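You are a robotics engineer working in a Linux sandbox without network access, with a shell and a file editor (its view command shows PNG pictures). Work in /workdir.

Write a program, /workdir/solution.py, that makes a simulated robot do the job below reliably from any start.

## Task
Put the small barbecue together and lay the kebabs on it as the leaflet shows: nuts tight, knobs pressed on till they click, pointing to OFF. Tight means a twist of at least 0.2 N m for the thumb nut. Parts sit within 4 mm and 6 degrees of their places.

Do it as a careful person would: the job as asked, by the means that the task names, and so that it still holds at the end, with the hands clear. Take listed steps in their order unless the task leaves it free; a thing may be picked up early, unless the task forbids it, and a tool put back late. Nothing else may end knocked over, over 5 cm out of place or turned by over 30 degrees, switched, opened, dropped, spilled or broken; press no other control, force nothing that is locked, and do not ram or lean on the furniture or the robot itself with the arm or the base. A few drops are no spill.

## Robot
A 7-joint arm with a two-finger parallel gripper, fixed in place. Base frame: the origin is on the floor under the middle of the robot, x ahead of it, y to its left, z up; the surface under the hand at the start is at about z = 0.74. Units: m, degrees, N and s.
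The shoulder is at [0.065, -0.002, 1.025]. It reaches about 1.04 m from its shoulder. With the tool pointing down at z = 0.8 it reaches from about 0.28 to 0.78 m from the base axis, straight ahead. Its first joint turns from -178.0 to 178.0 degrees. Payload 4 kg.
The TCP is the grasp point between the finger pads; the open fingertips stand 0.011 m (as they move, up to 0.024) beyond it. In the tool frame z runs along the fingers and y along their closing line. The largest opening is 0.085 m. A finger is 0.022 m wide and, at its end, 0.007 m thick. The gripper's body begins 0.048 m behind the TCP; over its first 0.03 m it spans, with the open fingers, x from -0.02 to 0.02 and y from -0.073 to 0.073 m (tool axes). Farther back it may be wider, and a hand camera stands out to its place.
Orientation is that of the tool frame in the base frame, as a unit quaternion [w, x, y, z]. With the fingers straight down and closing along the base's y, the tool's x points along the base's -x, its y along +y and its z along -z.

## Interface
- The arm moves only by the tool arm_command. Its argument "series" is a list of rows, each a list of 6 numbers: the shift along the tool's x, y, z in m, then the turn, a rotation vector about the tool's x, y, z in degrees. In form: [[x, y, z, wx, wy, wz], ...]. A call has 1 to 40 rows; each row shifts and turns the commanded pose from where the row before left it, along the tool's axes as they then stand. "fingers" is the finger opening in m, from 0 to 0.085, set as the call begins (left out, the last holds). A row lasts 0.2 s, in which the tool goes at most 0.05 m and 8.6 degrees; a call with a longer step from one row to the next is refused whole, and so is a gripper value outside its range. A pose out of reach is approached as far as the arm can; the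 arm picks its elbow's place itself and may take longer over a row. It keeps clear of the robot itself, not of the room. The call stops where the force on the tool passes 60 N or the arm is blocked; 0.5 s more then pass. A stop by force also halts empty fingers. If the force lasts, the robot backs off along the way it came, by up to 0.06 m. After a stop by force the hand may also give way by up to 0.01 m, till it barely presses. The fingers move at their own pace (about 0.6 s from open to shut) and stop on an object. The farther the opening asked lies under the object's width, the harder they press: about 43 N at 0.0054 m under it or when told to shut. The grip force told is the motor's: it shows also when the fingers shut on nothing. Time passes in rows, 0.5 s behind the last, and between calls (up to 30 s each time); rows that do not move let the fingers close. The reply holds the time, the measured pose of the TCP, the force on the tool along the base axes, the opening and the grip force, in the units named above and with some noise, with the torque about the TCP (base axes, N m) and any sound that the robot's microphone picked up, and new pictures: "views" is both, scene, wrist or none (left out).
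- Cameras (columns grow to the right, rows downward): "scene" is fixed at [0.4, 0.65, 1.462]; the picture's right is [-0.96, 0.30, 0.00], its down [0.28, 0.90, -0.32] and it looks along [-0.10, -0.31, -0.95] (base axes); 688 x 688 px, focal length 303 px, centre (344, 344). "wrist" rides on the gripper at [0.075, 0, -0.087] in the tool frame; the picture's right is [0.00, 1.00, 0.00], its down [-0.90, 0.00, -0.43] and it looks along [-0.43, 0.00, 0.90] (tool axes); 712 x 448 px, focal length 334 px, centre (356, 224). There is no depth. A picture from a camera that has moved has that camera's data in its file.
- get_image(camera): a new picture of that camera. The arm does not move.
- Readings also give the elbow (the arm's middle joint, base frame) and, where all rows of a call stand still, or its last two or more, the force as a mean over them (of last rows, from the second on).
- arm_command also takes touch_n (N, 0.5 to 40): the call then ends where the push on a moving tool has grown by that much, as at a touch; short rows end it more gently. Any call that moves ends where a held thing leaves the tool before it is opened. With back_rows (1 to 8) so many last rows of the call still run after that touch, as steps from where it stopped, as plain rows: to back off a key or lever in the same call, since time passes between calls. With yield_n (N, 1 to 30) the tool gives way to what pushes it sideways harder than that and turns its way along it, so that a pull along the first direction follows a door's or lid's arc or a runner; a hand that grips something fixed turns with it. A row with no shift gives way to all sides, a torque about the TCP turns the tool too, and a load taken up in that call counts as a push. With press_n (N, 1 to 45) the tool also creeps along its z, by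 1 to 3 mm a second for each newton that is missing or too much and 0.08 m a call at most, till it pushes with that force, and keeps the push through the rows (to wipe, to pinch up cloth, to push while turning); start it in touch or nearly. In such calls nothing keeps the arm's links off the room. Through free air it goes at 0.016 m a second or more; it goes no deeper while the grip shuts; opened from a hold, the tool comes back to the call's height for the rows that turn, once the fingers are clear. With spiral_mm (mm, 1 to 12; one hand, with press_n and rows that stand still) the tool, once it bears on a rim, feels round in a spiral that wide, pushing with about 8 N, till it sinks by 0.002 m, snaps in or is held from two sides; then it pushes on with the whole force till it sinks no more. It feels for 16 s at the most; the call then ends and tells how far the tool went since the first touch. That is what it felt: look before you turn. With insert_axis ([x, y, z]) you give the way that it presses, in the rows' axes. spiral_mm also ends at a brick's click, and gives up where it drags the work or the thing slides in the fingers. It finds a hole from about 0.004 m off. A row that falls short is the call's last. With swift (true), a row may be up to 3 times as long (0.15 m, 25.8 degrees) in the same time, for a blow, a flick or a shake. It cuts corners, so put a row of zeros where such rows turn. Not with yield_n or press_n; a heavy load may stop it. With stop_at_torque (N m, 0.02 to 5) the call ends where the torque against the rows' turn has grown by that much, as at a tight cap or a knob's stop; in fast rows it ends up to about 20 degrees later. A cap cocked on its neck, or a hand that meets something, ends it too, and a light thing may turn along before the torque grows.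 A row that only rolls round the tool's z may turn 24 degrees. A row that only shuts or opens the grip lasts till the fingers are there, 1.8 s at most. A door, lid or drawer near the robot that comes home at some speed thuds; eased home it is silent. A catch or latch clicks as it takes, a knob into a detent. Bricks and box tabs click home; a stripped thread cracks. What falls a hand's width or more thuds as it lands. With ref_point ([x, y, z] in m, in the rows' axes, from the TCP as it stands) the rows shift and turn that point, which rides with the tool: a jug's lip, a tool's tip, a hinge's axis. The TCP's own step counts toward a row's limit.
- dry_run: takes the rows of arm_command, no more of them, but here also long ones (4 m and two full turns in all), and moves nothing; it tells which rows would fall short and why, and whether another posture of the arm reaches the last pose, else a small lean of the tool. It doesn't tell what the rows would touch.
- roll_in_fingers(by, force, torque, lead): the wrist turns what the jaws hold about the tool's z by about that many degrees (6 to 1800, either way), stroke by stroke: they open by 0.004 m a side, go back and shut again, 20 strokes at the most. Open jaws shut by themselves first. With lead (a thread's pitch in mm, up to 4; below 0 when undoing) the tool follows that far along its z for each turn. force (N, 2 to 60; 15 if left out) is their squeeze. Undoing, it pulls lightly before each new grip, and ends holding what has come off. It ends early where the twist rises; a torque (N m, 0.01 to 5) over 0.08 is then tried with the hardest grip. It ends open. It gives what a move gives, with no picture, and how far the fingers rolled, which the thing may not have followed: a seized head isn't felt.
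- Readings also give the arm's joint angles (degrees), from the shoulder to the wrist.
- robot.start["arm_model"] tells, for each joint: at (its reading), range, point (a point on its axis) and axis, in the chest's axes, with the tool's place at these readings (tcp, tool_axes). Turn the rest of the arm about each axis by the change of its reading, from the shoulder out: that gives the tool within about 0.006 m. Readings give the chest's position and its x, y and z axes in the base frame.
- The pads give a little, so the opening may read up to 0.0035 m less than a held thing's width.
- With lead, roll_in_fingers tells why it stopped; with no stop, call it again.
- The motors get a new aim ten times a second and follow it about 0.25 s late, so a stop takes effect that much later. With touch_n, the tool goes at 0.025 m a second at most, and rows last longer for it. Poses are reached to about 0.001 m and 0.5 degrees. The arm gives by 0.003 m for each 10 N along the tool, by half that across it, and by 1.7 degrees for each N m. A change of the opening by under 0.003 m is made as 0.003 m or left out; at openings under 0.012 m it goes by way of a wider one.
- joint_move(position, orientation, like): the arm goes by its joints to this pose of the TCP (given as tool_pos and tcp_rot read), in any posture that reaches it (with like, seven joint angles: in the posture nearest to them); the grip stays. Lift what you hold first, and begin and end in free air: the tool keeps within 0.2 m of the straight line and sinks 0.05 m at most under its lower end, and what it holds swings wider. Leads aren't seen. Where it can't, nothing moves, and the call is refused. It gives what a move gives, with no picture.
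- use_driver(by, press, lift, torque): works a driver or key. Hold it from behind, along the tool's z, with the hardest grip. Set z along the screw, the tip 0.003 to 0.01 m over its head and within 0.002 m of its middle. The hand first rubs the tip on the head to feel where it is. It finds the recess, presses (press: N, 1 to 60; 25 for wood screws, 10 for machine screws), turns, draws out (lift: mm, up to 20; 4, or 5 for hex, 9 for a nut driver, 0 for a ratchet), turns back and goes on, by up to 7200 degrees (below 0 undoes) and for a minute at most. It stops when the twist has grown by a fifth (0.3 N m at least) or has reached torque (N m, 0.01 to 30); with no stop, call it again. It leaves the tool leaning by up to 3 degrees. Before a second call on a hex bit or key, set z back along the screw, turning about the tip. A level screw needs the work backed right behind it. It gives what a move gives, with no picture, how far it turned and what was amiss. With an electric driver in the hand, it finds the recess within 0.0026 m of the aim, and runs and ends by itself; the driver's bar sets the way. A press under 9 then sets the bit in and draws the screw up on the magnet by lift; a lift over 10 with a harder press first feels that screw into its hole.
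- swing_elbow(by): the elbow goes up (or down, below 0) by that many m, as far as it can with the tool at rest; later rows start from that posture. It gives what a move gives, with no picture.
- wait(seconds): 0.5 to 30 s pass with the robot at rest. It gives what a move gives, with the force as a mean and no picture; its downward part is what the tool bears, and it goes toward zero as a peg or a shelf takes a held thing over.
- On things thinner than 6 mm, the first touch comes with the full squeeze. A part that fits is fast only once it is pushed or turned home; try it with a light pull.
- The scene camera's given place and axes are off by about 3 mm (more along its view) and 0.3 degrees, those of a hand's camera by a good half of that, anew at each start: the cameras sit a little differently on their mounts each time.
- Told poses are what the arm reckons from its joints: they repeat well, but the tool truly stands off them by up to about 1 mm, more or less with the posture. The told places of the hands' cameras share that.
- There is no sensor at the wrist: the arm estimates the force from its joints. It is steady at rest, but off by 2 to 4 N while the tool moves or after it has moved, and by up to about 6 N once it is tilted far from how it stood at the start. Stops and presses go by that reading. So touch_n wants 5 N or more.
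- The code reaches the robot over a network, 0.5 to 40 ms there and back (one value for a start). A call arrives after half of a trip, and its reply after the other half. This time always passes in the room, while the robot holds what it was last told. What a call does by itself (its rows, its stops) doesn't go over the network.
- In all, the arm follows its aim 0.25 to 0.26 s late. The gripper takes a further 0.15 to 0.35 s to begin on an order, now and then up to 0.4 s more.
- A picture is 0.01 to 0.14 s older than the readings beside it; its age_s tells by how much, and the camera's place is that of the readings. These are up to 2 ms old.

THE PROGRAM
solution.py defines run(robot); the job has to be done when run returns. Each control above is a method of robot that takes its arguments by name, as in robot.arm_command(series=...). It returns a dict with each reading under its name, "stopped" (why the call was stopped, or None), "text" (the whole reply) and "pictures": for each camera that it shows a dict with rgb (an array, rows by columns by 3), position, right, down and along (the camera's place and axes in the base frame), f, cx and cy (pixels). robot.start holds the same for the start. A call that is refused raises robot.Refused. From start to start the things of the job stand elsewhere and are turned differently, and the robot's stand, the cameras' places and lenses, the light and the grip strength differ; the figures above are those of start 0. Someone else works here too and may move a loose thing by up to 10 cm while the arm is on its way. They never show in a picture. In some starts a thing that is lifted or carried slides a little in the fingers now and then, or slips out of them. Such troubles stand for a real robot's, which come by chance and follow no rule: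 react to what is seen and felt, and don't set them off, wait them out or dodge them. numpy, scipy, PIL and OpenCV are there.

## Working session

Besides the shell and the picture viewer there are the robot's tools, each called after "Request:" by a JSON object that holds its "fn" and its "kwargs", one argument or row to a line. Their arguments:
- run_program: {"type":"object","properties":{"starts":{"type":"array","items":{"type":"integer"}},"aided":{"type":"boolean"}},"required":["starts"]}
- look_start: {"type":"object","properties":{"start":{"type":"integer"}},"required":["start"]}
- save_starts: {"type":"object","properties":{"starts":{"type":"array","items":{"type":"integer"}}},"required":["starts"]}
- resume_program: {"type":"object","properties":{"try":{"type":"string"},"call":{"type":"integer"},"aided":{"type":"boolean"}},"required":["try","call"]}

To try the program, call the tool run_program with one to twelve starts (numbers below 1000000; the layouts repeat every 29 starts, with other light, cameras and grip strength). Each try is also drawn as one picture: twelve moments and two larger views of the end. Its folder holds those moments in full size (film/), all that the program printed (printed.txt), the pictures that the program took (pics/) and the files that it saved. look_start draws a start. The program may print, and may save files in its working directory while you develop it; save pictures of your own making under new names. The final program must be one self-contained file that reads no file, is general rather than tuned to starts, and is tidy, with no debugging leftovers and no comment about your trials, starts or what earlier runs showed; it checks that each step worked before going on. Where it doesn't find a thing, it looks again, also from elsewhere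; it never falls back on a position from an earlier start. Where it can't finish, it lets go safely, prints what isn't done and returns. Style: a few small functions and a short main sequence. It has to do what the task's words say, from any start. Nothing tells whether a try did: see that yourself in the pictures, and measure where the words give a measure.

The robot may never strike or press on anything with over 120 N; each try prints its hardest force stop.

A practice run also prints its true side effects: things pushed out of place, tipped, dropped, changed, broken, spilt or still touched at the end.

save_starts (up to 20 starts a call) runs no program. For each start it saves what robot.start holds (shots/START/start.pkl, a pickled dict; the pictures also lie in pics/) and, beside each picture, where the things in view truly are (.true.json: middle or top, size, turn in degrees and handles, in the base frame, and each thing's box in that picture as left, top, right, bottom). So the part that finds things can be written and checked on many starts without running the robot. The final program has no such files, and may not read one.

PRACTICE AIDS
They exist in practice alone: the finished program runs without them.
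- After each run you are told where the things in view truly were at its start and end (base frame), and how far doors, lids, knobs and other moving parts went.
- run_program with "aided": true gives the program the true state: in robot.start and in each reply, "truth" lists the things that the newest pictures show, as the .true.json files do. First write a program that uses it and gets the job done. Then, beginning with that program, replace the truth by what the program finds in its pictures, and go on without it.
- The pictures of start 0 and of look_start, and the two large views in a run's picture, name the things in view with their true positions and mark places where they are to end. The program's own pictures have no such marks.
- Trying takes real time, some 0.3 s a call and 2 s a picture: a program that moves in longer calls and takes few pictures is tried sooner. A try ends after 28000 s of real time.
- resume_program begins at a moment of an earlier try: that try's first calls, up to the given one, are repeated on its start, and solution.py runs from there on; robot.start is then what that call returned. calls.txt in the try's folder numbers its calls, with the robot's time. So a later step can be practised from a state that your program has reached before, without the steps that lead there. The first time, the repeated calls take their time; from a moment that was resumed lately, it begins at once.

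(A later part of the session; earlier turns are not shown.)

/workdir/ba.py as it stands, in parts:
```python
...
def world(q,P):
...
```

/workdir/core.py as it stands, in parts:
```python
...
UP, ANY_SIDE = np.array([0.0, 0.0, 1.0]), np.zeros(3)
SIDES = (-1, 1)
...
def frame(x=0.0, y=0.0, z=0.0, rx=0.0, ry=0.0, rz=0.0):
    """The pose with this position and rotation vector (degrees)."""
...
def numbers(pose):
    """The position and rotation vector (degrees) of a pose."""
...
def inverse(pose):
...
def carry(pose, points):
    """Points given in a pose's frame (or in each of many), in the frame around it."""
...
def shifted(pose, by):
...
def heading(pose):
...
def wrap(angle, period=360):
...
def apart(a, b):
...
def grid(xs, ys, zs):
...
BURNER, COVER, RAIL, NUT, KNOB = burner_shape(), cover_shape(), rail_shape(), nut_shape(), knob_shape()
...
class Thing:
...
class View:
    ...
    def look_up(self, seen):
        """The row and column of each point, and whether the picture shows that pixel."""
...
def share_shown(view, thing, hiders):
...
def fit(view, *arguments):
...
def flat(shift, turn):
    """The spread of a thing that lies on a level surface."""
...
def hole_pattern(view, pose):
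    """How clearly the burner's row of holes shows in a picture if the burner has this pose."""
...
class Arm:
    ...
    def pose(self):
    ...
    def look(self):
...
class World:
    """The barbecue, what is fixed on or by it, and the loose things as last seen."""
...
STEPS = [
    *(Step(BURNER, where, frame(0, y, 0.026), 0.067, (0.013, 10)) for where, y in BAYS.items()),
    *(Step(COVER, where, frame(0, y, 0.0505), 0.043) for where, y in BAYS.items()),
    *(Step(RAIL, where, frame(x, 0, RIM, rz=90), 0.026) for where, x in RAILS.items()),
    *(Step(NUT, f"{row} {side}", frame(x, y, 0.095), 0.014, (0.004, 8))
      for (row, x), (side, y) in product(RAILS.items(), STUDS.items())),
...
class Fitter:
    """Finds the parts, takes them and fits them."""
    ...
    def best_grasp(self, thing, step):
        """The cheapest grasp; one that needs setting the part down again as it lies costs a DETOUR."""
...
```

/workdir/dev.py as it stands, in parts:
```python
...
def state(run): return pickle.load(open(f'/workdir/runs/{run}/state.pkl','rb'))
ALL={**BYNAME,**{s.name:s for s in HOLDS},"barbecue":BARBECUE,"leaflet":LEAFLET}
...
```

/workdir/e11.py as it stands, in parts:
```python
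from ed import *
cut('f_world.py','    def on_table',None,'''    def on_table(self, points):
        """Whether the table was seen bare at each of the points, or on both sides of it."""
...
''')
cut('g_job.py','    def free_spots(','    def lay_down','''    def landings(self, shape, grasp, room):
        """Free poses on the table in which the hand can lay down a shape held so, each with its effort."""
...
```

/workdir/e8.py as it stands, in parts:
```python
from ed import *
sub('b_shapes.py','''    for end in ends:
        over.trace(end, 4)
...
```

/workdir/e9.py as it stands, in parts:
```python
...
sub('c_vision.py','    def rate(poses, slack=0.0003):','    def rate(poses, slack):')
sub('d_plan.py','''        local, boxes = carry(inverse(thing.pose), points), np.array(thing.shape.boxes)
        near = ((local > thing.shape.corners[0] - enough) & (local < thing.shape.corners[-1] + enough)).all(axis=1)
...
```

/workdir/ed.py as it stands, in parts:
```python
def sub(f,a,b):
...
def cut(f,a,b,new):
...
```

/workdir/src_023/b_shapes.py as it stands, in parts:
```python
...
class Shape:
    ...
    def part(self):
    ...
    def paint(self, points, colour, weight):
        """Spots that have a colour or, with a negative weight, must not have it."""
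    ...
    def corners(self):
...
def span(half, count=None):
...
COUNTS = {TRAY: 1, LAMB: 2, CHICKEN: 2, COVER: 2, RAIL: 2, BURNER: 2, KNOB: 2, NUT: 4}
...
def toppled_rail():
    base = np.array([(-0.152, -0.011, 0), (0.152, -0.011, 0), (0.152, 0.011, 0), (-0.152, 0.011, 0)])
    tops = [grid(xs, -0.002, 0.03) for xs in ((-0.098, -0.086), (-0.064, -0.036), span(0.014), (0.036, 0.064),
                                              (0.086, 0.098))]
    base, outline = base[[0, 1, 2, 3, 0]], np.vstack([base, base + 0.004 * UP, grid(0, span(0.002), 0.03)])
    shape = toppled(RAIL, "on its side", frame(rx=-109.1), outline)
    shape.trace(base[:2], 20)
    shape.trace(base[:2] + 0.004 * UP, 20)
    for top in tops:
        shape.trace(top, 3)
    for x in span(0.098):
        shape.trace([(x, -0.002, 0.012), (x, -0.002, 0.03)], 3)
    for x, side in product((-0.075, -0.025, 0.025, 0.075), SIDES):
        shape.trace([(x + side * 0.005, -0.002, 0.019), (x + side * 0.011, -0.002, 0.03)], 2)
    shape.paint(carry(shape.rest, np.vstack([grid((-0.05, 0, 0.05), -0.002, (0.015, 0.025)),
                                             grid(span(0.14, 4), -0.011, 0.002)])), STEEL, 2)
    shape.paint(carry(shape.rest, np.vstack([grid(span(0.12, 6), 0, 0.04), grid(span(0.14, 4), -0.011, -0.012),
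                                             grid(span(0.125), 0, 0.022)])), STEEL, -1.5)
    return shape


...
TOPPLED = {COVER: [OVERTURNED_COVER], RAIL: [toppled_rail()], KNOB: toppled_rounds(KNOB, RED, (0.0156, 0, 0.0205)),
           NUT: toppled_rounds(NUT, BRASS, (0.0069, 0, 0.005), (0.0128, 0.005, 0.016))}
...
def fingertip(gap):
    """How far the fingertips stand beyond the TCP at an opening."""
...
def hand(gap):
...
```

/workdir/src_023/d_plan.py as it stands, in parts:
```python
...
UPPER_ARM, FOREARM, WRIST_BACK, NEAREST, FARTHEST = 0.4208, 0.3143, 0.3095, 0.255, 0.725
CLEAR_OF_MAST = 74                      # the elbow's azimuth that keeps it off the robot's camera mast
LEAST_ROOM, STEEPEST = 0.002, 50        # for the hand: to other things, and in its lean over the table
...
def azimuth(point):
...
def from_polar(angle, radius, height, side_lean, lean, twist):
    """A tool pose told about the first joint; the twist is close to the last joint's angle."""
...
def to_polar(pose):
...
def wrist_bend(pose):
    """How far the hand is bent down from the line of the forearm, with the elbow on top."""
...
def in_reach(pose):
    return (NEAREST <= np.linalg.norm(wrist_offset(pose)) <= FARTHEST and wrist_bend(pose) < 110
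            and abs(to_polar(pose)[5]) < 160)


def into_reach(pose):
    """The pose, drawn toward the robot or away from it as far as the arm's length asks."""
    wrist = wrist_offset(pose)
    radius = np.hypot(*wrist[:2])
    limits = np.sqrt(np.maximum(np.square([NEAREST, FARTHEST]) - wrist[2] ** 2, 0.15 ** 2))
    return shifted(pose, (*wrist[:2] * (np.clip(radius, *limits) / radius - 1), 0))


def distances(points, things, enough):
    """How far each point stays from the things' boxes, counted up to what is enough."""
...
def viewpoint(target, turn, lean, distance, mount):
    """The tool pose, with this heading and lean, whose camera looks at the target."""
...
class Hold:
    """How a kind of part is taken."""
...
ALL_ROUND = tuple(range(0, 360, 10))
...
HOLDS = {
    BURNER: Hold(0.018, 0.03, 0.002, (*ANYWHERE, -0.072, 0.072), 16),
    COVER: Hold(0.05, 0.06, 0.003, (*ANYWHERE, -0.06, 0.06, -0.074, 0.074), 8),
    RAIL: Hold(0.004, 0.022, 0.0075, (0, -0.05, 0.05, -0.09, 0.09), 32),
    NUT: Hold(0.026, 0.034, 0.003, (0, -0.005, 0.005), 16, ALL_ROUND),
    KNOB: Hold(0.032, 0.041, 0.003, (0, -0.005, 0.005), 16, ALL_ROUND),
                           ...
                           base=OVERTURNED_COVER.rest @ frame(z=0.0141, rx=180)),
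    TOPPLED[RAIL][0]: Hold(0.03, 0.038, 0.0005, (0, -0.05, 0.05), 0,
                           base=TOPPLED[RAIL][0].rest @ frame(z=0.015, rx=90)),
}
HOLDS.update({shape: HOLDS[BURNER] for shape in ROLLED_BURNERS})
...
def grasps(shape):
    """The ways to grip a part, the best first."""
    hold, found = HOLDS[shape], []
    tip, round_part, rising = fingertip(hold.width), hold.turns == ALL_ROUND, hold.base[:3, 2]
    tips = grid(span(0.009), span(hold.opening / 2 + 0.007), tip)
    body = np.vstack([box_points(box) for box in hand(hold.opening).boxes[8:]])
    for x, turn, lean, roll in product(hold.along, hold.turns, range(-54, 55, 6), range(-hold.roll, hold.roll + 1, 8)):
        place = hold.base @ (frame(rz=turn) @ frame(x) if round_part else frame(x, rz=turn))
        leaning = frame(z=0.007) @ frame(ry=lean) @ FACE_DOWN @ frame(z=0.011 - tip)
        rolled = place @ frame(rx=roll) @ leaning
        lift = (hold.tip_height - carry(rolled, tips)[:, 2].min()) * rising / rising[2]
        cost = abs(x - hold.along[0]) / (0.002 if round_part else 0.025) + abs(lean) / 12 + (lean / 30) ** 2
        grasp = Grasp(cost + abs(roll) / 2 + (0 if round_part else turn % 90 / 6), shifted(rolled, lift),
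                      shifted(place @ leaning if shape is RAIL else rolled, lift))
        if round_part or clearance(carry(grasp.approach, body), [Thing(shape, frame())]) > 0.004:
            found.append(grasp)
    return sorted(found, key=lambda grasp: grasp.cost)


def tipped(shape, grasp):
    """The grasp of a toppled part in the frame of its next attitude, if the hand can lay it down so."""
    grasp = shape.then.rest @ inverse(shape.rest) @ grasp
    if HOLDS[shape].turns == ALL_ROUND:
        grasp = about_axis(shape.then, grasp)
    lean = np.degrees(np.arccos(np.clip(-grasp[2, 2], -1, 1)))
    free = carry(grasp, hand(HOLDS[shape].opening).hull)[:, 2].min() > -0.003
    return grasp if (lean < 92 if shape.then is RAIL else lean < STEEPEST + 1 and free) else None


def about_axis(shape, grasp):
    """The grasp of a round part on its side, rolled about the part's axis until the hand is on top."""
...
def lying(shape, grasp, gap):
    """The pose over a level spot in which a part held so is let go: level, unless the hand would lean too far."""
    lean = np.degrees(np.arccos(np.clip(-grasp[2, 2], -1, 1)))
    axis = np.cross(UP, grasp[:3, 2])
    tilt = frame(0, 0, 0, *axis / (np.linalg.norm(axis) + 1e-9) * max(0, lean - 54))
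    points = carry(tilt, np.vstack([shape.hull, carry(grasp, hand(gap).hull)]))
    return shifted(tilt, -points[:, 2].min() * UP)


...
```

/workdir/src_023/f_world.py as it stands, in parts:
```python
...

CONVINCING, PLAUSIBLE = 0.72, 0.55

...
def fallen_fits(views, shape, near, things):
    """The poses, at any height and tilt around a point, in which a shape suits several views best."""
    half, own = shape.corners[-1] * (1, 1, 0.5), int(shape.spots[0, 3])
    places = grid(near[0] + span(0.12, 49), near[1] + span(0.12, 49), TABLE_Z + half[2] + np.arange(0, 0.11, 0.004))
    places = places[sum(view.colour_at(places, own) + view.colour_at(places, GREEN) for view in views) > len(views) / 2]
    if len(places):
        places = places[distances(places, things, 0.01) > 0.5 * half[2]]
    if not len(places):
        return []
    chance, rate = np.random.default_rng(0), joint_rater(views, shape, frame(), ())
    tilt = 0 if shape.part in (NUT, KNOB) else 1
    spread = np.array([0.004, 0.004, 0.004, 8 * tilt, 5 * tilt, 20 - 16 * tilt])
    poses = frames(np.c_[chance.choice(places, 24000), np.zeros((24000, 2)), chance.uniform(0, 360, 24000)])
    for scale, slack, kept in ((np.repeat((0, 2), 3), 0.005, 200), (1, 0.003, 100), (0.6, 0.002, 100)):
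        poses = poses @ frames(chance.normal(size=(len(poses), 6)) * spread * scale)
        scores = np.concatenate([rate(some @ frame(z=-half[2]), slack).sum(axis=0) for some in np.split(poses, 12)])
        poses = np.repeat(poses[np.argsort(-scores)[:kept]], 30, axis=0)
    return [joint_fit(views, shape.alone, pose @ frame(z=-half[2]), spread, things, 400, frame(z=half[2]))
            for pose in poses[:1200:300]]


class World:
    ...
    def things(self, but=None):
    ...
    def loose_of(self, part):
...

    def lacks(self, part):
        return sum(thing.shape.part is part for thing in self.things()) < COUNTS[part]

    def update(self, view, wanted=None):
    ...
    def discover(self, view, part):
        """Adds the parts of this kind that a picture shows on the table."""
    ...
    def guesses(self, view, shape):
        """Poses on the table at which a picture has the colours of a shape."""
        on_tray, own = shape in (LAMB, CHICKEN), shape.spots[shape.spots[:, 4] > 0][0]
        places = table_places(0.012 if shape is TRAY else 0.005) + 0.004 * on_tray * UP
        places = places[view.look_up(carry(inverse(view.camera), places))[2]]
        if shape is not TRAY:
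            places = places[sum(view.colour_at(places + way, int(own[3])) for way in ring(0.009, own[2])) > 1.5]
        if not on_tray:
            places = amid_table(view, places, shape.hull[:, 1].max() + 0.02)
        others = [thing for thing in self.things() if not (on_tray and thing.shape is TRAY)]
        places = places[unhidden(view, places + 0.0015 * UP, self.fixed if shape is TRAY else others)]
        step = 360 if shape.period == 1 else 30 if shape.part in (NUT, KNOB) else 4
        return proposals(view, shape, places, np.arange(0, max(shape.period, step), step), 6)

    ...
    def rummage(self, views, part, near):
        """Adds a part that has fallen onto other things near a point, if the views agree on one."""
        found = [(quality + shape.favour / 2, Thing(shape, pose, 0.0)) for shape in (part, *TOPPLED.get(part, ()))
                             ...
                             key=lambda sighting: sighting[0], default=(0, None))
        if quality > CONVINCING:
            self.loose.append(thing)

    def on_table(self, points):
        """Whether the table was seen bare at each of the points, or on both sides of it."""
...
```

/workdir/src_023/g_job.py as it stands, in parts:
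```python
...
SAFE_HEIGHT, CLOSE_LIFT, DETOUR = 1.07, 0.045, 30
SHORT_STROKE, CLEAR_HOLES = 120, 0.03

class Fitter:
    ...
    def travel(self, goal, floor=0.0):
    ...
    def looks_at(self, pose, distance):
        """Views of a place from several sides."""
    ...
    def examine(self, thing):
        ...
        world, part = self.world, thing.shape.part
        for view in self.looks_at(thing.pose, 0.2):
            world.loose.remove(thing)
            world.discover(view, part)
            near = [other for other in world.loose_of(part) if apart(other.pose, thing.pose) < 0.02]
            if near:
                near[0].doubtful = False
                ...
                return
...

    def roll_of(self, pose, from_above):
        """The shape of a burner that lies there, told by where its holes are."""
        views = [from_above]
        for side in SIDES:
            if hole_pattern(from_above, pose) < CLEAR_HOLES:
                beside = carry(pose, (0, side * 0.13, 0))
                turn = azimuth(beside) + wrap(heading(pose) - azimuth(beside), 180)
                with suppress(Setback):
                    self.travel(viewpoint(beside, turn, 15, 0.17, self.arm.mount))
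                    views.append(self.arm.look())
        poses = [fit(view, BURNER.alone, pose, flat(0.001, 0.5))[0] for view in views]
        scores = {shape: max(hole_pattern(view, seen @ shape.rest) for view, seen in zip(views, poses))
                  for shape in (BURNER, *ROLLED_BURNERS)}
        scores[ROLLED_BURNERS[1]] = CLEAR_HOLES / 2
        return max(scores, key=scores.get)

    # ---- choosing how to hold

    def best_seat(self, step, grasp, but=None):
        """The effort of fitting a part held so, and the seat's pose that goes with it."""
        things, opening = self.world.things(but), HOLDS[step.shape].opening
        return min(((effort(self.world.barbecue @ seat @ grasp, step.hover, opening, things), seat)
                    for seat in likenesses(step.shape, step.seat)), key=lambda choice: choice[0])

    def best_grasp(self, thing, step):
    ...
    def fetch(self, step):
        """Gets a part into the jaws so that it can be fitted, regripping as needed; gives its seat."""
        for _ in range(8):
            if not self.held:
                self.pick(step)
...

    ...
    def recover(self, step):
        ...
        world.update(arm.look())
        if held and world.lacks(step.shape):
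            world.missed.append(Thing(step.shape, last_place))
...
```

View /workdir/v/a.png

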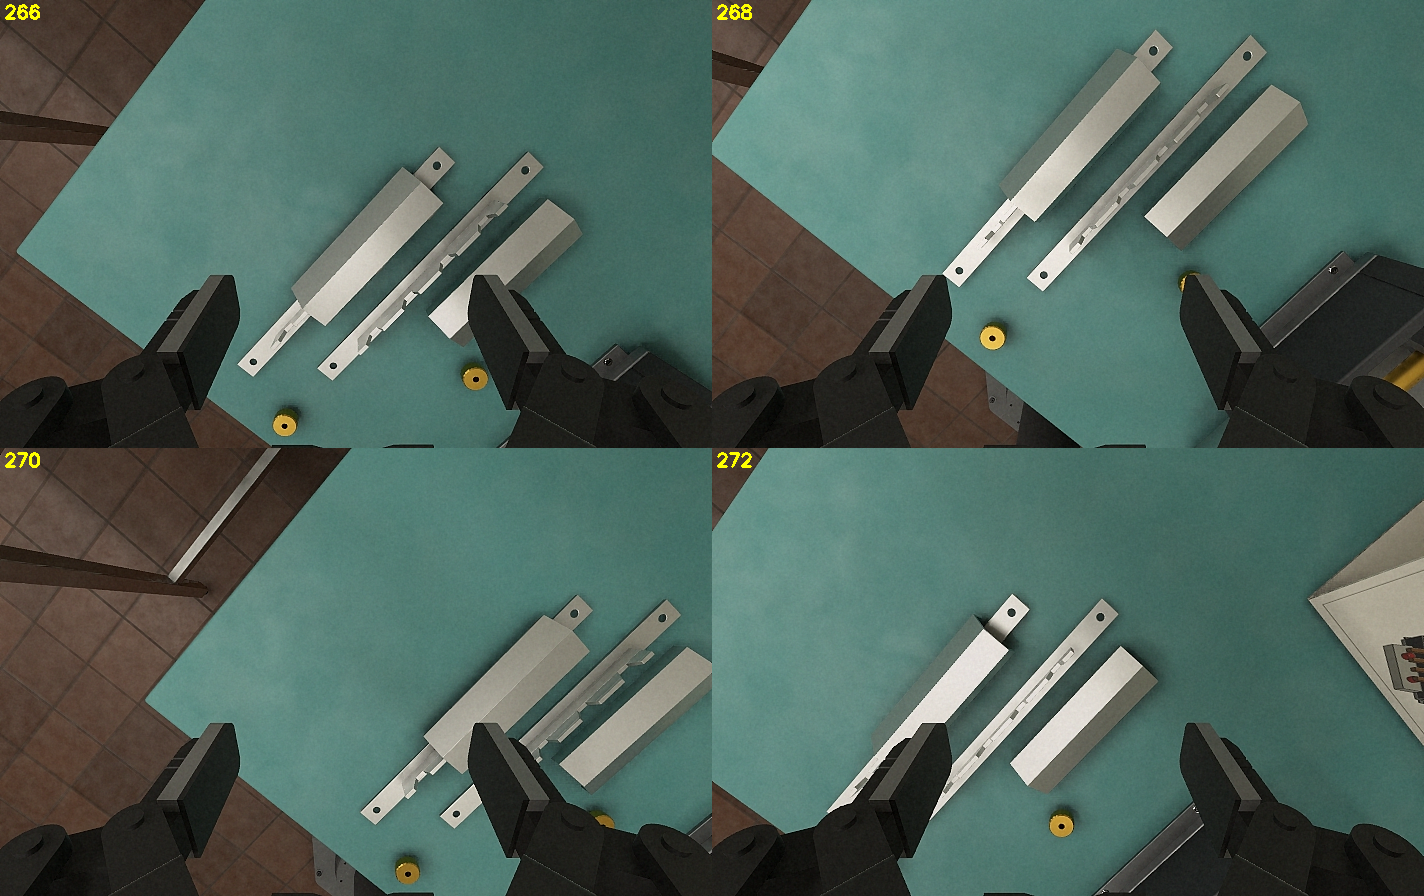

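```bash
cd /workdir && grep -n -B7 "SETBACK in pick the arm does not reach\|SETBACK in set_down the arm does not" runs/023_start161/log.txt | cut -c1-330 | head -18; echo; grep -n -B4 "the arm does not" runs/023_start159/log.txt | cut -c1-330 | head -6; echo; python3 tt.py 023_start159 2300 2800 nut 'found thumb|laid|loose|SETBACK in pick|fingers.: 0.0}' | cut -c1-190 | head -24; python3 t28.py 'skewer rail' 023_start157 023_start159 023_start160 | cut -c1-330 | head -20
```

```text
36-   92.2   #39 arm_ 7 {} p[0.4398, 0.2247, 0.9126] F[-0.6, -1.3, -2.6] g0.0259/0.0 j[-14.4, 49.5, -34.3, 86.6, -18.1, 73.1, 123.5]
37-   94.5   #40 arm_ 5 {'fingers': 0.085} p[0.4398, 0.2248, 0.9121] F[-0.6, -1.0, -2.0] g0.0851/0.1 j[-14.4, 49.6, -34.3, 86.6, -18.1, 73.0, 123.5]
38-   94.5   laid burner tube on end [410.0, 260.0, 740.0, 0.0, 0.0, 130.0] [0.0, 0.0, 0.0, 0.0, 0.0, 0.0]
39-   94.5 pick left burner tube
40-   94.5 find left burner tube
41-   94.5   found burner tube on end [410.0, 260.0, 740.0, 0.0, 0.0, 40.0] grasp [2.0, 0.0, 104.2, -0.0, 42.0, 0.0] 5.5
42-  101.0   #42 arm_ 29 {} p[0.4128, 0.2608, 0.9826] F[0.6, 0.4, 1.1] g0.0851/0.1 j[38.2, 51.5, 3.7, 50.7, -1.2, 117.7, 8.1] out of reach, approached as far as the arm can: row 28 (row 28: joint 6 at its end (1 is at the shoulder); short by 0.002 m and 3.0 degrees)
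43:  101.0 SETBACK in pick the arm does not reach there
--
291-  490.1      fit 236 barbecue [0.3, -0.3, -0.0, 0.0, 0.0, -0.0] 0.95
292-  490.1      fit 236 burner tube [0.0, -0.2, -0.1, 0.5, -0.3, 0.1] 1.0
293-  490.1 do right burner tube
294-  490.1 pick right burner tube
295-  490.1 find right burner tube
296-  490.1   found burner tube on end [410.0, 260.0, 740.0, 0.0, 0.0, 40.0] grasp [2.0, 0.0, 104.2, -0.0, 42.0, 0.0] 5.5
297-  494.1   #237 arm_ 17 {} p[0.4183, 0.2521, 0.9805] F[2.2, 0.7, 0.3] g0.0851/0.0 j[35.4, 51.7, -1.5, 50.9, 2.4, 117.4, 1.8] out of reach, approached as far as the arm can: row 16 (row 16: joint 6 at its end (1 is at the shoulder); short by 0.012 m and 3.0 degrees)
298:  494.1 SETBACK in pick the arm does not reach there
--

154-  284.4 pick back left thumb nut
155-  284.4 find back left thumb nut
156-  284.4   found thumb nut [364.9, 348.0, 740.0, 0.0, 0.0, 0.0] grasp [5.6, 6.7, 26.9, -18.3, 39.3, 47.7] 5.5
157-  289.9   #137 arm_ 15 {} p[0.3692, 0.3713, 0.9294] F[-2.0, 1.1, 0.1] g0.0853/0.1 j[49.6, 60.6, -2.2, 40.3, 1.8, 117.4, 0.0] out of reach, approached as far as the arm can: row 14 (row 14: joint 6 at its end (1 is at the shoulder); short by 0.017 m and 4.0 degrees)
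158:  289.9 SETBACK in pick the arm does not reach there

   T 1172 0.722 0.158 0.768 yaw -69.0 tilt 0 foot 0.76
   T 1174 0.654 0.078 0.886 yaw -69.0 tilt 0 foot 0.878
   T 1176 0.654 0.078 0.854 yaw -68.0 tilt 0 foot 0.846
2309.9 found thumb nut [303.2,80.5,740,0,0,0] grasp [1.2,0.7,27.8,-1.6,5.9,30] 0.5
   T 1181 0.655 0.078 0.843 yaw -69.0 tilt 0 foot 0.835
2314.2 found thumb nut [303.5,80.9,740,0,0,0] grasp [1.2,0.7,27.8,-1.6,5.9,30] 0.5
2325.5 #1190 arm_ 5 {'fingers': 0.0} p[0.3047,0.0818,0.7675] F[-1.7,2,0.1] g0.026/36.1
   T 1192 0.303 0.081 0.768 yaw -124.0 tilt 0 foot 0.76
   T 1194 0.354 0.22 0.887 yaw -124.0 tilt 0 foot 0.879
   T 1196 0.355 0.221 0.855 yaw -124.0 tilt 1 foot 0.847
   T 1198 0.355 0.22 0.856 yaw -123.0 tilt 0 foot 0.848
2340.5 found thumb nut [442.8,-42.2,740,0,0,0] grasp [-0.9,-9.4,34,20.6,2.5,-57.7] 11.7
   T 1203 0.355 0.221 0.843 yaw -125.0 tilt 0 foot 0.835
2345.7 found thumb nut [442.8,-42.5,740,0,0,0] grasp [-0.9,-9.4,34,20.6,2.5,-57.7] 11.7
2358.2 #1213 arm_ 5 {'fingers': 0.0} p[0.4421,-0.0518,0.7743] F[-1.3,2.8,-1.6] g0.0/27.4
2358.2 SETBACK in pick the jaws did not get it
   T 1217 0.468 -0.027 0.748 yaw 179.0 tilt 0 foot 0.74
2535.7 loose [('gas knob on its side',[514.7,-182.6,740,0,0,-89.7]),('gas knob on its side',[657.8,-409.8,740,-0,-0,-91.5])]
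2540.4 loose [('gas knob on its side',[657.8,-409.8,740,-0,-0,-91.5]),('gas knob on its side',[515.3,-183.9,740,0,0,92.5])]
2562.0 #1319 arm_ 5 {'fingers': 0.0} p[0.5156,-0.1715,0.7664] F[-2.1,2.4,0.7] g0.0315/35.5
2585.4 laid gas knob [490,-140,740,0,0,74.9] [0,0,0,0,0,0]
2591.3 loose [('gas knob on its side',[657.8,-409.8,740,-0,-0,-91.5]),('gas knob overturned',[490.4,-137.7,740,0,0,0])]
2606.5 #1338 arm_ 5 {'fingers': 0.0} p[0.4975,-0.1373,0.7656] F[-3.7,1.1,2.2] g0.0315/36.3
2634.9 laid gas knob on its side [310,490,740,0,0,123.9] [0,0,0,0,0,0]
157 0.81 0.2 109 395@0.18:s1.00e2,s0.36e52x 390@0.19:s1.00e2,U0.33e52 392@0.26:s1.00e2,s0.45e3 386@0.27:U0.31e41x,s0.30e37 388@0.32:s1.00e2,U0.15e8
157 0.8 0.2 109 410@0.18:s0.87e50x,s0.66e50 405@0.19:s1.00e1,U0.27e49 403@0.21:s1.00e1,U0.25e22 407@0.26:s1.00e1,U0.37e52
157 0.79 0.19 109 426@0.18:s0.87e51x,s0.66e49 421@0.19:s1.00e2,U0.26e52 419@0.21:s1.00e1,U0.24e22 423@0.26:s0.86e50,s0.66e50
157 0.78 0.19 109 448@0.18:s0.87e50x,s0.66e50 443@0.19:s1.00e2,U0.30e52 435@0.20:s0.64e50,s0.63e50 439@0.21:s1.00e2,U0.66e54
157 0.77 0.18 109 463@0.18:s1.00e1,U0.26e19 458@0.19:s1.00e2,U0.26e49 456@0.21:s1.00e1,U0.35e54 460@0.26:s1.00e2,U0.41e52
157 0.76 0.18 109 486@0.18:s0.87e50x,s0.67e50 481@0.19:s1.00e1,U0.30e52 473@0.20:s0.64e50,U0.37e53 477@0.21:s1.00e1,U0.62e54
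157 0.75 0.18 109 501@0.18:s0.87e50x,s0.77e50 496@0.19:s1.00e2,U0.28e49 494@0.20:s1.00e2,U0.43e25 498@0.26:s1.00e2,U0.27e14
157 0.74 0.17 109 524@0.18:s0.87e50x,s0.70e50 519@0.19:s1.00e1,U0.34e52 511@0.20:s0.68e50,s0.63e50 515@0.21:s1.00e1,U0.61e54
157 0.73 0.17 109 532@0.20:s1.00e2,U0.40e24
159 0.22 0.66 109 727@0.19:s0.78e50,U0.40e56 721@0.21:s0.66e50,U0.27e5 601@0.24:U0.22e10x 164@0.35:s0.91e2,U0.18e4 416@0.40:s0.65e50,s0.62e50
159 0.21 0.67 109 944@0.19:s0.77e49,s0.63e51 947@0.19:s0.84e2,U0.26e64 961@0.20:s0.85e2,U0.27e29 1011@0.21:s0.90e2,U0.29e67 882@0.32:s0.74e50x,U0.29e7
160 0.15 0.69 109 391@0.19:s1.00e2,s0.46e52x 369@0.24:s0.82e4x,s0.75e15x 387@0.29:s0.99e2,U0.38e27 355@0.34:s0.78e51,s0.68e49
160 0.14 0.7 109 592@0.19:s1.00e2,s0.62e50x 1136@0.19:s1.00e2,s0.70e51 1133@0.19:s0.90e49,s0.75e51 737@0.19:s1.00e2,U0.47e53 448@0.19:s0.99e2,U0.45e52 1338@0.20:s0.70e49,U0.48e30x 1346@0.21:s0.87e49,s0.76e51
```

```bash
cd /workdir && cat > t31.py <<'E'
# cheapest grasp of every nut and knob in every layout, from logged first surveys
from dev import *
seen={}
for d in sorted(glob.glob('runs/0[12]*/state.pkl'),reverse=True):
    run=d.split('/')[1]; k=int(run.split('start')[1])%29
    if k in seen or int(run[:3])<14: continue
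    S=state(run)
    if not S.get('first'): continue
    seen[k]=run
for k,run in sorted(seen.items()):
    S=state(run); w=World(); w.barbecue=S['barbecue']
    w.fixed=[Thing(ALL[a],p) for a,p in S['first'][:2]]+[Thing(s.shape,w.barbecue@s.seat) for s in STEPS[:6]]
    w.loose=[Thing(ALL[a],p) for a,p in S['first'][2:] if ALL[a] not in (BURNER,COVER,RAIL)]
    f=Fitter.__new__(Fitter); f.world=w; o=[]
    for t in w.loose:
        if t.shape in (NUT,KNOB):
            c,g=f.best_grasp(t,STEPS[9 if t.shape is NUT else 10])
            if g is None or g.cost>2.4: o.append((t.shape.name[-4:],(numbers(inverse(w.barbecue)@t.pose)[:2]*1e3).round().tolist(),g and round(g.cost,1),g and 'roll %d z %.1f'%(np.degrees(np.arcsin(g.approach[2,1])),g.approach[2,3]*1e3)))
    if o: print(k,run,*o)
print(sorted(set(range(29))-set(seen)))
E
python3 t31.py
```

```text
1 019_start117 ('knob', [-201.0, -89.0], 8.5, 'roll 16 z 34.0')
3 019_start119 ('knob', [-204.0, -85.0], 8.5, 'roll 16 z 34.0')
4 019_start120 ('knob', [-191.0, -42.0], 11.0, 'roll -15 z 34.0')
6 020_start122 ('knob', [-191.0, -18.0], 2.5, 'roll 0 z 26.6')
7 020_start123 ('knob', [-198.0, -43.0], 11.0, 'roll 16 z 34.0')
9 020_start125 ('knob', [-191.0, -97.0], 10.5, 'roll -15 z 33.2')
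11 020_start127 (' nut', [-141.0, 147.0], 3.7, 'roll 0 z 28.4') ('knob', [145.0, -142.0], 8.5, 'roll 16 z 34.0')
12 023_start157 (' nut', [-145.0, 141.0], 6.0, 'roll 0 z 28.3') (' nut', [163.0, 70.0], 3.0, 'roll 0 z 27.8')
14 023_start159 (' nut', [-150.0, -133.0], 11.0, 'roll -15 z 33.5')
16 023_start161 ('knob', [-206.0, -108.0], 7.0, 'roll -7 z 31.0')
18 023_start163 ('knob', [-195.0, -43.0], 4.0, 'roll -7 z 30.2') (' nut', [-194.0, 89.0], 2.5, 'roll 0 z 27.0')
22 021_start138 ('knob', [151.0, -23.0], 8.0, 'roll 16 z 33.2')
24 014_start53 ('knob', [-191.0, 26.0], 2.5, 'roll 0 z 26.6')
25 014_start54 ('knob', [145.0, -78.0], 10.5, 'roll 16 z 33.2')
26 021_start142 (' nut', [-190.0, -29.0], 3.0, 'roll 0 z 27.8')
27 014_start56 ('knob', [-207.0, -76.0], 3.0, 'roll 0 z 27.4')
[23, 28]
```

```bash
cd /workdir && cat > e12.py <<'E'
from ed import *
# rail: flange grip
sub('d_plan.py','''    TOPPLED[RAIL][0]: Hold(0.03, 0.038, 0.0005, (0, -0.05, 0.05), 0,
                           base=TOPPLED[RAIL][0].rest @ frame(z=0.015, rx=90)),
''','''    TOPPLED[RAIL][0]: Hold(0.004, 0.016, 0.009, (0, -0.05, 0.05), 0,
                           base=TOPPLED[RAIL][0].rest @ frame(z=0.002, rx=90)),
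''')
sub('d_plan.py','''    if HOLDS[shape].turns == ALL_ROUND:
        grasp = about_axis(shape.then, grasp)
    lean = np.degrees(np.arccos(np.clip(-grasp[2, 2], -1, 1)))
    free = carry(grasp, hand(HOLDS[shape].opening).hull)[:, 2].min() > -0.003
    return grasp if (lean < 92 if shape.then is RAIL else lean < STEEPEST + 1 and free) else None
''','''    if shape.then is RAIL:
        return grasp if abs(grasp[0, 2]) < 0.15 else None
    if HOLDS[shape].turns == ALL_ROUND:
        grasp = about_axis(shape.then, grasp)
    free = carry(grasp, hand(HOLDS[shape].opening).hull)[:, 2].min() > -0.003
    return grasp if free and lean_of(grasp) < STEEPEST + 1 else None


def lean_of(tool):
    return np.degrees(np.arccos(np.clip(-tool[2, 2], -1, 1)))
''')
sub('d_plan.py','''    lean = np.degrees(np.arccos(np.clip(-grasp[2, 2], -1, 1)))
    axis = np.cross(UP, grasp[:3, 2])
    tilt = frame(0, 0, 0, *axis / (np.linalg.norm(axis) + 1e-9) * max(0, lean - 54))
''','''    axis = np.cross(UP, grasp[:3, 2])
    tilt = frame(0, 0, 0, *axis / (np.linalg.norm(axis) + 1e-9) * max(0, lean_of(grasp) - 54))
''')
# deeper rolled grasps on round parts
sub('d_plan.py','''        lift = (hold.tip_height - carry(rolled, tips)[:, 2].min()) * rising / rising[2]
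''','''        height = hold.tip_height * (1 - round_part * abs(roll) / 20)
        lift = (height - carry(rolled, tips)[:, 2].min()) * rising / rising[2]
''')
# wrist limit
sub('d_plan.py','''    """The pose, drawn toward the robot or away from it as far as the arm's length asks."""''','''    """The pose, drawn toward the robot or away from it and unbent as far as the arm asks."""''')
sub('d_plan.py','''    return shifted(pose, (*wrist[:2] * (np.clip(radius, *limits) / radius - 1), 0))
''','''    pose = shifted(pose, (*wrist[:2] * (np.clip(radius, *limits) / radius - 1), 0))
    unbend = max(0, wrist_bend(pose) - MOST_BEND) * np.cross(wrist, UP) / radius
    return pose @ frame(0, 0, -WRIST_BACK, *unbend @ pose[:3, :3]) @ frame(z=WRIST_BACK)
''')
sub('d_plan.py',"wrist_bend(pose) < 110","wrist_bend(pose) < MOST_BEND")
sub('d_plan.py','''CLEAR_OF_MAST = 74 ''','''MOST_BEND = 110                         # of the wrist
CLEAR_OF_MAST = 74 ''')
# rail on its side: tell the ends better
sub('b_shapes.py','''    shape.paint(carry(shape.rest, np.vstack([grid((-0.05, 0, 0.05), -0.002, (0.015, 0.025)),
                                             grid(span(0.14, 4), -0.011, 0.002)])), STEEL, 2)
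    shape.paint(carry(shape.rest, np.vstack([grid(span(0.12, 6), 0, 0.04), grid(span(0.14, 4), -0.011, -0.012),
                                             grid(span(0.125), 0, 0.022)])), STEEL, -1.5)
''','''    shape.paint(carry(shape.rest, np.vstack([grid((-0.091, -0.055, 0, 0.055, 0.091), -0.002, (0.015, 0.024)),
                                             grid(span(0.14, 4), -0.011, 0.002)])), STEEL, 2)
    shape.paint(carry(shape.rest, np.vstack([grid(span(0.12, 6), 0, 0.04), grid(span(0.14, 4), -0.011, -0.012),
                                             grid((-0.14, -0.11, 0.11, 0.14), 0, (0.02, 0.026))])), STEEL, -2)
''')
# world
sub('f_world.py','''    def lacks(self, part):
        return sum(thing.shape.part is part for thing in self.things()) < COUNTS[part]
''','''    def lacks(self, part, for_sure=True):
        """Whether fewer parts of this kind are known, for sure or at all, than there must be."""
        return sum(thing.shape.part is part and not (thing.doubtful and for_sure)
                   for thing in self.things()) < COUNTS[part]
''')
sub('f_world.py','''        places = places[view.look_up(carry(inverse(view.camera), places))[2]]
''','''        seen = carry(inverse(view.camera), places)
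        places = places[view.look_up(seen)[2] & (np.linalg.norm(seen, axis=1) < 0.8)]
''')
sub('f_world.py','''        places = places[distances(places, things, 0.01) > 0.5 * half[2]]
''','''        twins = [thing for thing in things if thing.shape.part is shape.part]
        places = places[(distances(places, things, 0.01) > 0.5 * half[2]) & (distances(places, twins, 0.02) > half[2])]
''')
sub('f_world.py','''        if quality > CONVINCING:
            self.loose.append(thing)

    def on_table''','''        if quality > CERTAIN:
            self.loose.append(thing)

    def on_table''')
sub('f_world.py',"CONVINCING, PLAUSIBLE = 0.72, 0.55","CERTAIN, CONVINCING, PLAUSIBLE = 0.8, 0.72, 0.55")
sub('g_job.py',"if held and world.lacks(step.shape):","if held and world.lacks(step.shape, for_sure=False):")
sub('g_job.py','''        for view in self.looks_at(thing.pose, 0.2):
            world.loose.remove(thing)
            world.discover(view, part)
            near = [other for other in world.loose_of(part) if apart(other.pose, thing.pose) < 0.02]
''','''        size = part.corners[-1, 0]
        for view in self.looks_at(thing.pose, max(0.2, 1.9 * size)):
            world.loose.remove(thing)
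            known = len(world.loose)
            world.discover(view, part)
            near = [other for other in world.loose[known:] if apart(other.pose, thing.pose) < 0.02 + size / 4]
''')
cut('g_job.py','    def roll_of(','    # ---- choosing how to hold','''    def roll_of(self, pose, from_above):
        """The shape of a burner that lies there, told by where its holes are."""
        if hole_pattern(from_above, pose) > CLEAR_HOLES:
            return BURNER
        to_right, overturned, to_left = ROLLED_BURNERS
        scores = {overturned: 0.8 * FAINT_HOLES, to_right: FAINT_HOLES, to_left: FAINT_HOLES}
        for shape, side in zip((to_right, to_left), SIDES):
            for view in self.looks_from_beside(pose, side):
                seen, quality = fit(view, BURNER.alone, pose, flat(0.001, 0.5))
                if quality > CERTAIN and share_shown(view, Thing(BURNER, seen), self.world.fixed) > 0.7:
                    scores[shape] = hole_pattern(view, seen @ shape.rest)
                    break
        return max(scores, key=scores.get)

    def looks_from_beside(self, pose, side):
        """Views of a long part from one side, the closest first."""
        for distance in (0.13, 0.18, 0.23):
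            beside = carry(pose, (0, side * distance, 0))
            turn = azimuth(beside) + wrap(heading(pose) - azimuth(beside), 180)
            with suppress(Setback):
                self.travel(viewpoint(beside, turn, 15, 1.25 * distance, self.arm.mount))
                yield self.arm.look()

''')
sub('g_job.py',"SHORT_STROKE, CLEAR_HOLES = 120, 0.03","SHORT_STROKE, CLEAR_HOLES, FAINT_HOLES = 120, 0.03, 0.005")
sub('g_job.py','''        for _ in range(8):
            if not self.held:''','''        for _ in range(16):
            if not self.held:''')
E
python3 e12.py && python3 t28.py 'skewer rail' 023_start157 023_start159 023_start160 | cut -c1-330 | head -20; python3 t30.py | tail -18 | head -10; python3 - <<'E'
from dev import *
p=from_polar(30,.43,.98,0,42,0); q=into_reach(p); print(wrist_bend(p),wrist_bend(q),to_polar(q).round(3))
s=TOPPLED[RAIL][0]
for g in grasps(s)[:2]:
    t=tipped(s,g.closed); print(numbers(t).round(4), carry(t,(0,0,fingertip(.004))).round(4), numbers(lying(RAIL,t,.004)).round(4))
E
```

```text
157 0.81 0.2 109 395@0.18:s1.00e2,U0.35e58x 390@0.19:s1.00e2,U0.33e52 392@0.26:s1.00e2,U0.36e53 386@0.27:s1.00e1x,s1.00e2x 388@0.32:s1.00e2,U0.15e8
157 0.8 0.2 109 410@0.18:s1.00e1,U0.26e29 405@0.19:s1.00e1,U0.27e49 403@0.21:s1.00e1,U0.25e22 407@0.26:s1.00e1,U0.37e52
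157 0.79 0.19 109 426@0.18:s1.00e1,U0.25e69x 421@0.19:s1.00e2,U0.26e52 419@0.21:s1.00e1,s1.00e1 423@0.26:s1.00e1,U0.26e14
157 0.78 0.19 109 448@0.18:s1.00e2,U0.28e18 443@0.19:s1.00e2,U0.30e52 435@0.20:s1.00e2,U0.45e53 439@0.21:s1.00e2,U0.66e54
157 0.77 0.18 109 463@0.18:s1.00e1,s0.52e5 458@0.19:s1.00e2,U0.26e49 456@0.21:s1.00e1,s0.68e4 460@0.26:s1.00e2,U0.41e52
157 0.76 0.18 109 486@0.18:s1.00e1,U0.35e29 481@0.19:s1.00e1,U0.30e52 473@0.20:s1.00e1,U0.37e53 477@0.21:s1.00e1,U0.62e54
157 0.75 0.18 109 501@0.18:s1.00e2,U0.33e24 496@0.19:s1.00e2,U0.28e49 494@0.20:s1.00e2,U0.43e25 498@0.26:s1.00e2,U0.27e14
157 0.74 0.17 109 524@0.18:s1.00e1,U0.40e21 519@0.19:s1.00e1,U0.34e52 511@0.20:s1.00e2,U0.40e54 515@0.21:s1.00e1,U0.61e54
157 0.73 0.17 109 532@0.20:s1.00e2,U0.40e24
159 0.22 0.66 109 727@0.19:s0.91e1,U0.40e56 721@0.21:s1.00e1x,s1.00e2x 601@0.24:s0.50e50x,U0.22e10x 164@0.35:s0.91e2,U0.18e4 416@0.40:s0.90e2,U0.06e4
159 0.21 0.67 109 944@0.19:s0.64e49,U0.38e69 947@0.19:s0.40e50,s0.33e62 961@0.20:s0.48e50,s0.35e51 1011@0.21:s0.91e2,U0.29e67 882@0.32:s0.49e50,U0.29e7
160 0.15 0.69 109 391@0.19:s1.00e2,s0.42e30x 369@0.24: 387@0.29:s0.99e2,U0.38e27 355@0.34:s0.94e2,U0.32e18
160 0.14 0.7 109 592@0.19:s1.00e2,U0.43e69x 1136@0.19:s1.00e2,U0.34e31 1133@0.19:s1.00e2,s0.48e44 737@0.19:s1.00e2,U0.47e53 448@0.19:s0.99e2,U0.45e52 1338@0.20:s1.00e2,s1.00e2 1346@0.21:s1.00e2,U0.44e48
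[('flame cover', [0.57, 0.5]), ('skewer rail', [0.5, 0.54])]
flame cover [  0.472   0.594   0.748 -19.801  -2.136  13.774] 0.99 0.0
flame cover [   0.472    0.594    0.748    3.073  -28.749 -163.758] 0.99 0.0
flame cover [  0.472   0.594   0.748 -19.798  -2.147  13.774] 0.99 0.0
flame cover [  0.472   0.594   0.748 -19.792  -2.096  13.78 ] 0.99 0.0
flame cover overturned [  0.566   0.503   0.761 -30.279  -4.281  13.562] 0.69 0.13
flame cover overturned [  0.566   0.503   0.762 -30.342  -4.078  13.555] 0.71 0.13
flame cover overturned [   0.562    0.519    0.754   -0.431   15.181 -165.882] 0.48 0.29
flame cover overturned [  0.566   0.503   0.761 -30.313  -4.417  13.566] 0.68 0.13
[ 0.568  0.497  0.74   0.     0.    13.788] 0.8938503637416982
118.3793272371358 110.0 [30.     0.466  0.952 -0.    33.621  0.   ]
[ 0.00e+00 -2.74e-02  2.00e-03 -9.00e+01 -0.00e+00 -0.00e+00] [ 0.    -0.003  0.002] [ 0.0e+00  0.0e+00  6.5e-03 -3.6e+01  0.0e+00  0.0e+00]
[-0.000000e+00 -2.740000e-02  2.000000e-03 -0.000000e+00 -1.272792e+02
 -1.272792e+02] [ 0.    -0.003  0.002] [ 0.0e+00  0.0e+00  6.5e-03 -3.6e+01  0.0e+00  0.0e+00]
```

```bash
cd /workdir && ls && wc -l src/*.py && cat mk.py && cat x_topple.py x_drop2.py
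```

```text
B.pkl
__pycache__
a.py
ba.py
ba2.py
ba3.py
core.py
dev.py
e1.py
e10.py
e11.py
e12.py
e2.py
e3.py
e4.py
e5.py
e6.py
e7.py
e8.py
e9.py
ed.py
final_022.py
hook.py
lg.py
m1.py
m2.py
m3.py
m4.py
mech.py
mk.py
pics
q0.pkl
q1.pkl
runs
shots
solution.py
src
src_014
src_015
src_018
src_020
src_021
src_023
start0
sv.py
t1.py
t10.py
t11.py
t12.py
t13.py
t14.py
t15.py
t16.py
t17.py
t18.py
t19.py
t2.py
t20.py
t21.py
t22.py
t23.py
t24.py
t25.py
t26.py
t27.py
t28.py
t29.py
t3.py
t30.py
t31.py
t4.py
t5.py
t6.py
t7.py
t8.py
t9.py
tl.py
tt.py
v
x1.py
x_drop.py
x_drop2.py
x_topple.py
xlib.py
   89 src/a_geom.py
  400 src/b_shapes.py
  295 src/c_vision.py
  235 src/d_plan.py
   93 src/e_arm.py
  204 src/f_world.py
  524 src/g_job.py
 1840 total
import sys,glob
s=''.join(open(f).read() for f in sorted(glob.glob('/workdir/src/*.py')))
if sys.argv[1]!='final': s+=open('/workdir/hook.py').read()+'\n'+'\n'.join(sys.argv[2:])+'\n'
open('/workdir/solution.py','w').write(s); compile(s,'s','exec'); print(len(s.splitlines()))
_parts = {s: s.part for s in HOLDS}
Shape.part = property(lambda s: _parts.get(s, s))
TRAVEL[NUT] = 0
def _noscrew(s, t): s.held = None
Fitter.screw_down = _noscrew
def _only(f, step, thing):
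    """pick this very thing and set it down"""
    bg = f.best_grasp
    f.best_grasp = lambda t, st: bg(t, st) if (t is thing or t not in f.world.loose) else (np.inf, None)
    try: f.pick(step)
    finally: del f.best_grasp
def _topple(f, part, kind, rng):
    w, arm = f.world, f.arm
    step = next(s for s in STEPS if s.shape is part)
    mid = {BURNER: STANDING_BURNER, COVER: STANDING_COVER}.get(part) or TOPPLED[part][0]
    if part is not RAIL: part.then = mid
    try:
        thing = min((t for t in w.loose if t.shape is part and t not in _done), key=lambda t: f.best_grasp(t, step)[0])
        for _ in range(2):
            _only(f, step, thing)
            if part is RAIL or f.held.shape is mid: break
            f.set_down(step); thing = w.loose[-1]
    finally: part.then = None
    if part is RAIL:
        ld = f.lay_down
        def drop(pose, laid, opening):
            ways = [shifted(pose, .035 * UP) @ frame(rx=a) @ inverse(f.held.pose) for a in (68, -68)]
            f.travel(min(ways, key=lambda p: effort(p, .04, .02, w.things()) + abs(np.linalg.norm(wrist_offset(p)) - .45))); f.release(.03); w.loose.append(Thing(RAIL, pose))
        f.lay_down = drop
        try: f.set_down(step)
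        finally: del f.lay_down
    else:
        f.set_down(step)
        if kind:
            thing = w.loose[-1]; f.world.update(arm.look())
            if part is COVER: HOLDS[mid] = replace(HOLDS[mid], along=(0.015,)); grasps.cache_clear(); mid.then = OVERTURNED_FLAT
            else: thing.pose = thing.pose @ frame(rz=kind)
            up = w.update
            if part in (NUT, KNOB): w.update = lambda *a, **k: None; f.inspect = lambda: None
            try:
                _only(f, step, thing); f.set_down(step)
            finally:
                w.update = up; f.__dict__.pop("inspect", None)
                if part is COVER: HOLDS[mid] = replace(HOLDS[mid], along=(-0.002,)); grasps.cache_clear(); mid.then = COVER
    t = w.loose[-1]; _done.append(t); t.seen_from = -1
    for d in (.2, .34): next(f.looks_at(t.pose, d), None)
    _log("TOPPLED", part.name, kind, _state["n"], [(x["tilt"], x["centre"]) for x in _TRUTH.get(_state["n"], []) if x["name"] == part.name])
OVERTURNED_FLAT = replace(COVER, name="flat over", rest=frame(z=.0273, rx=180)); HOLDS[OVERTURNED_FLAT] = HOLDS[COVER]; _parts[OVERTURNED_FLAT] = COVER
_done = []
def _run(robot):
    f = Fitter(robot); f.get_bearings(); rng = np.random.default_rng(int(abs(f.world.barbecue[0, 3]) * 1e6))
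    for part, kind in ((BURNER, rng.choice([90, 180, 270])), (COVER, 180), (RAIL, 0), (NUT, 0), (NUT, 180), (KNOB, 0), (KNOB, 180)):
        try: _topple(f, part, kind, rng)
        except (Setback, DeadEnd) as e:
            print("topple failed", part.name, kind, e)
            if f.held: f.release(.07)
    _dump(f); _log("PHASE2")
    for t in _done:
        if t in f.world.loose: f.world.forget(t)
        f.world.upset.add(t.shape.part)
    for step in STEPS[:12]:
        try: f.do(step)
        except (Setback, DeadEnd) as e: print("DEAD", step.where, step.shape.name, e)
def _drop(f, step, rng):
    """practice only: let the part fall from about the carrying height near where it was taken"""
    f.fetch(step); w, arm = f.world, f.arm
    rnd = step.shape in (NUT, KNOB)
    for _ in range(300):
        pol = arm.polar + np.array([rng.normal() * 3, abs(rng.normal()) * .05 * rnd, rng.uniform(.03, .08) if rnd else rng.uniform(.07, .11), *rng.normal(size=2) * (22 if rnd else 14 if step.shape not in (LAMB, CHICKEN) else 4), rng.normal() * 8])
        p = from_polar(*pol); part = carry(p @ f.held.pose, step.shape.hull)
        if effort(p, .03, arm.gap + .02, w.things()) < 4 and clearance(part, w.things()) > .02 and part[:, 2].min() > TABLE_Z + .02 and azimuth(wrist_offset(p) + SHOULDER) < max(60, azimuth(wrist_offset(arm.pose) + SHOULDER)): break
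    else: return
    f.travel(p); arm.jaws(arm.gap + .015); arm.jaws(0.001); _log("DROPPED", step.shape.name, _state["n"])
    f.recover(step)
_run_topple = _run
def _run(robot):
    key = int(robot.start["pictures"]["wrist"]["rgb"].sum())
    if key % 3 == 0: print("topple"); return _run_topple(robot)
    f = Fitter(robot); f.get_bearings(); rng = np.random.default_rng(key)
    for step in STEPS:
        try:
            try: _drop(f, step, rng)
            except Setback as e: print("drop:", e); f.recover(step)
            f.do(step)
        except (Setback, DeadEnd) as e:
            print("DEAD", _t(), step.where, step.shape.name, e); _log("DEAD"); f.withdraw(step); _dump(f); f.world.upset.discard(step.shape)
            if step.shape is RAIL: return
```

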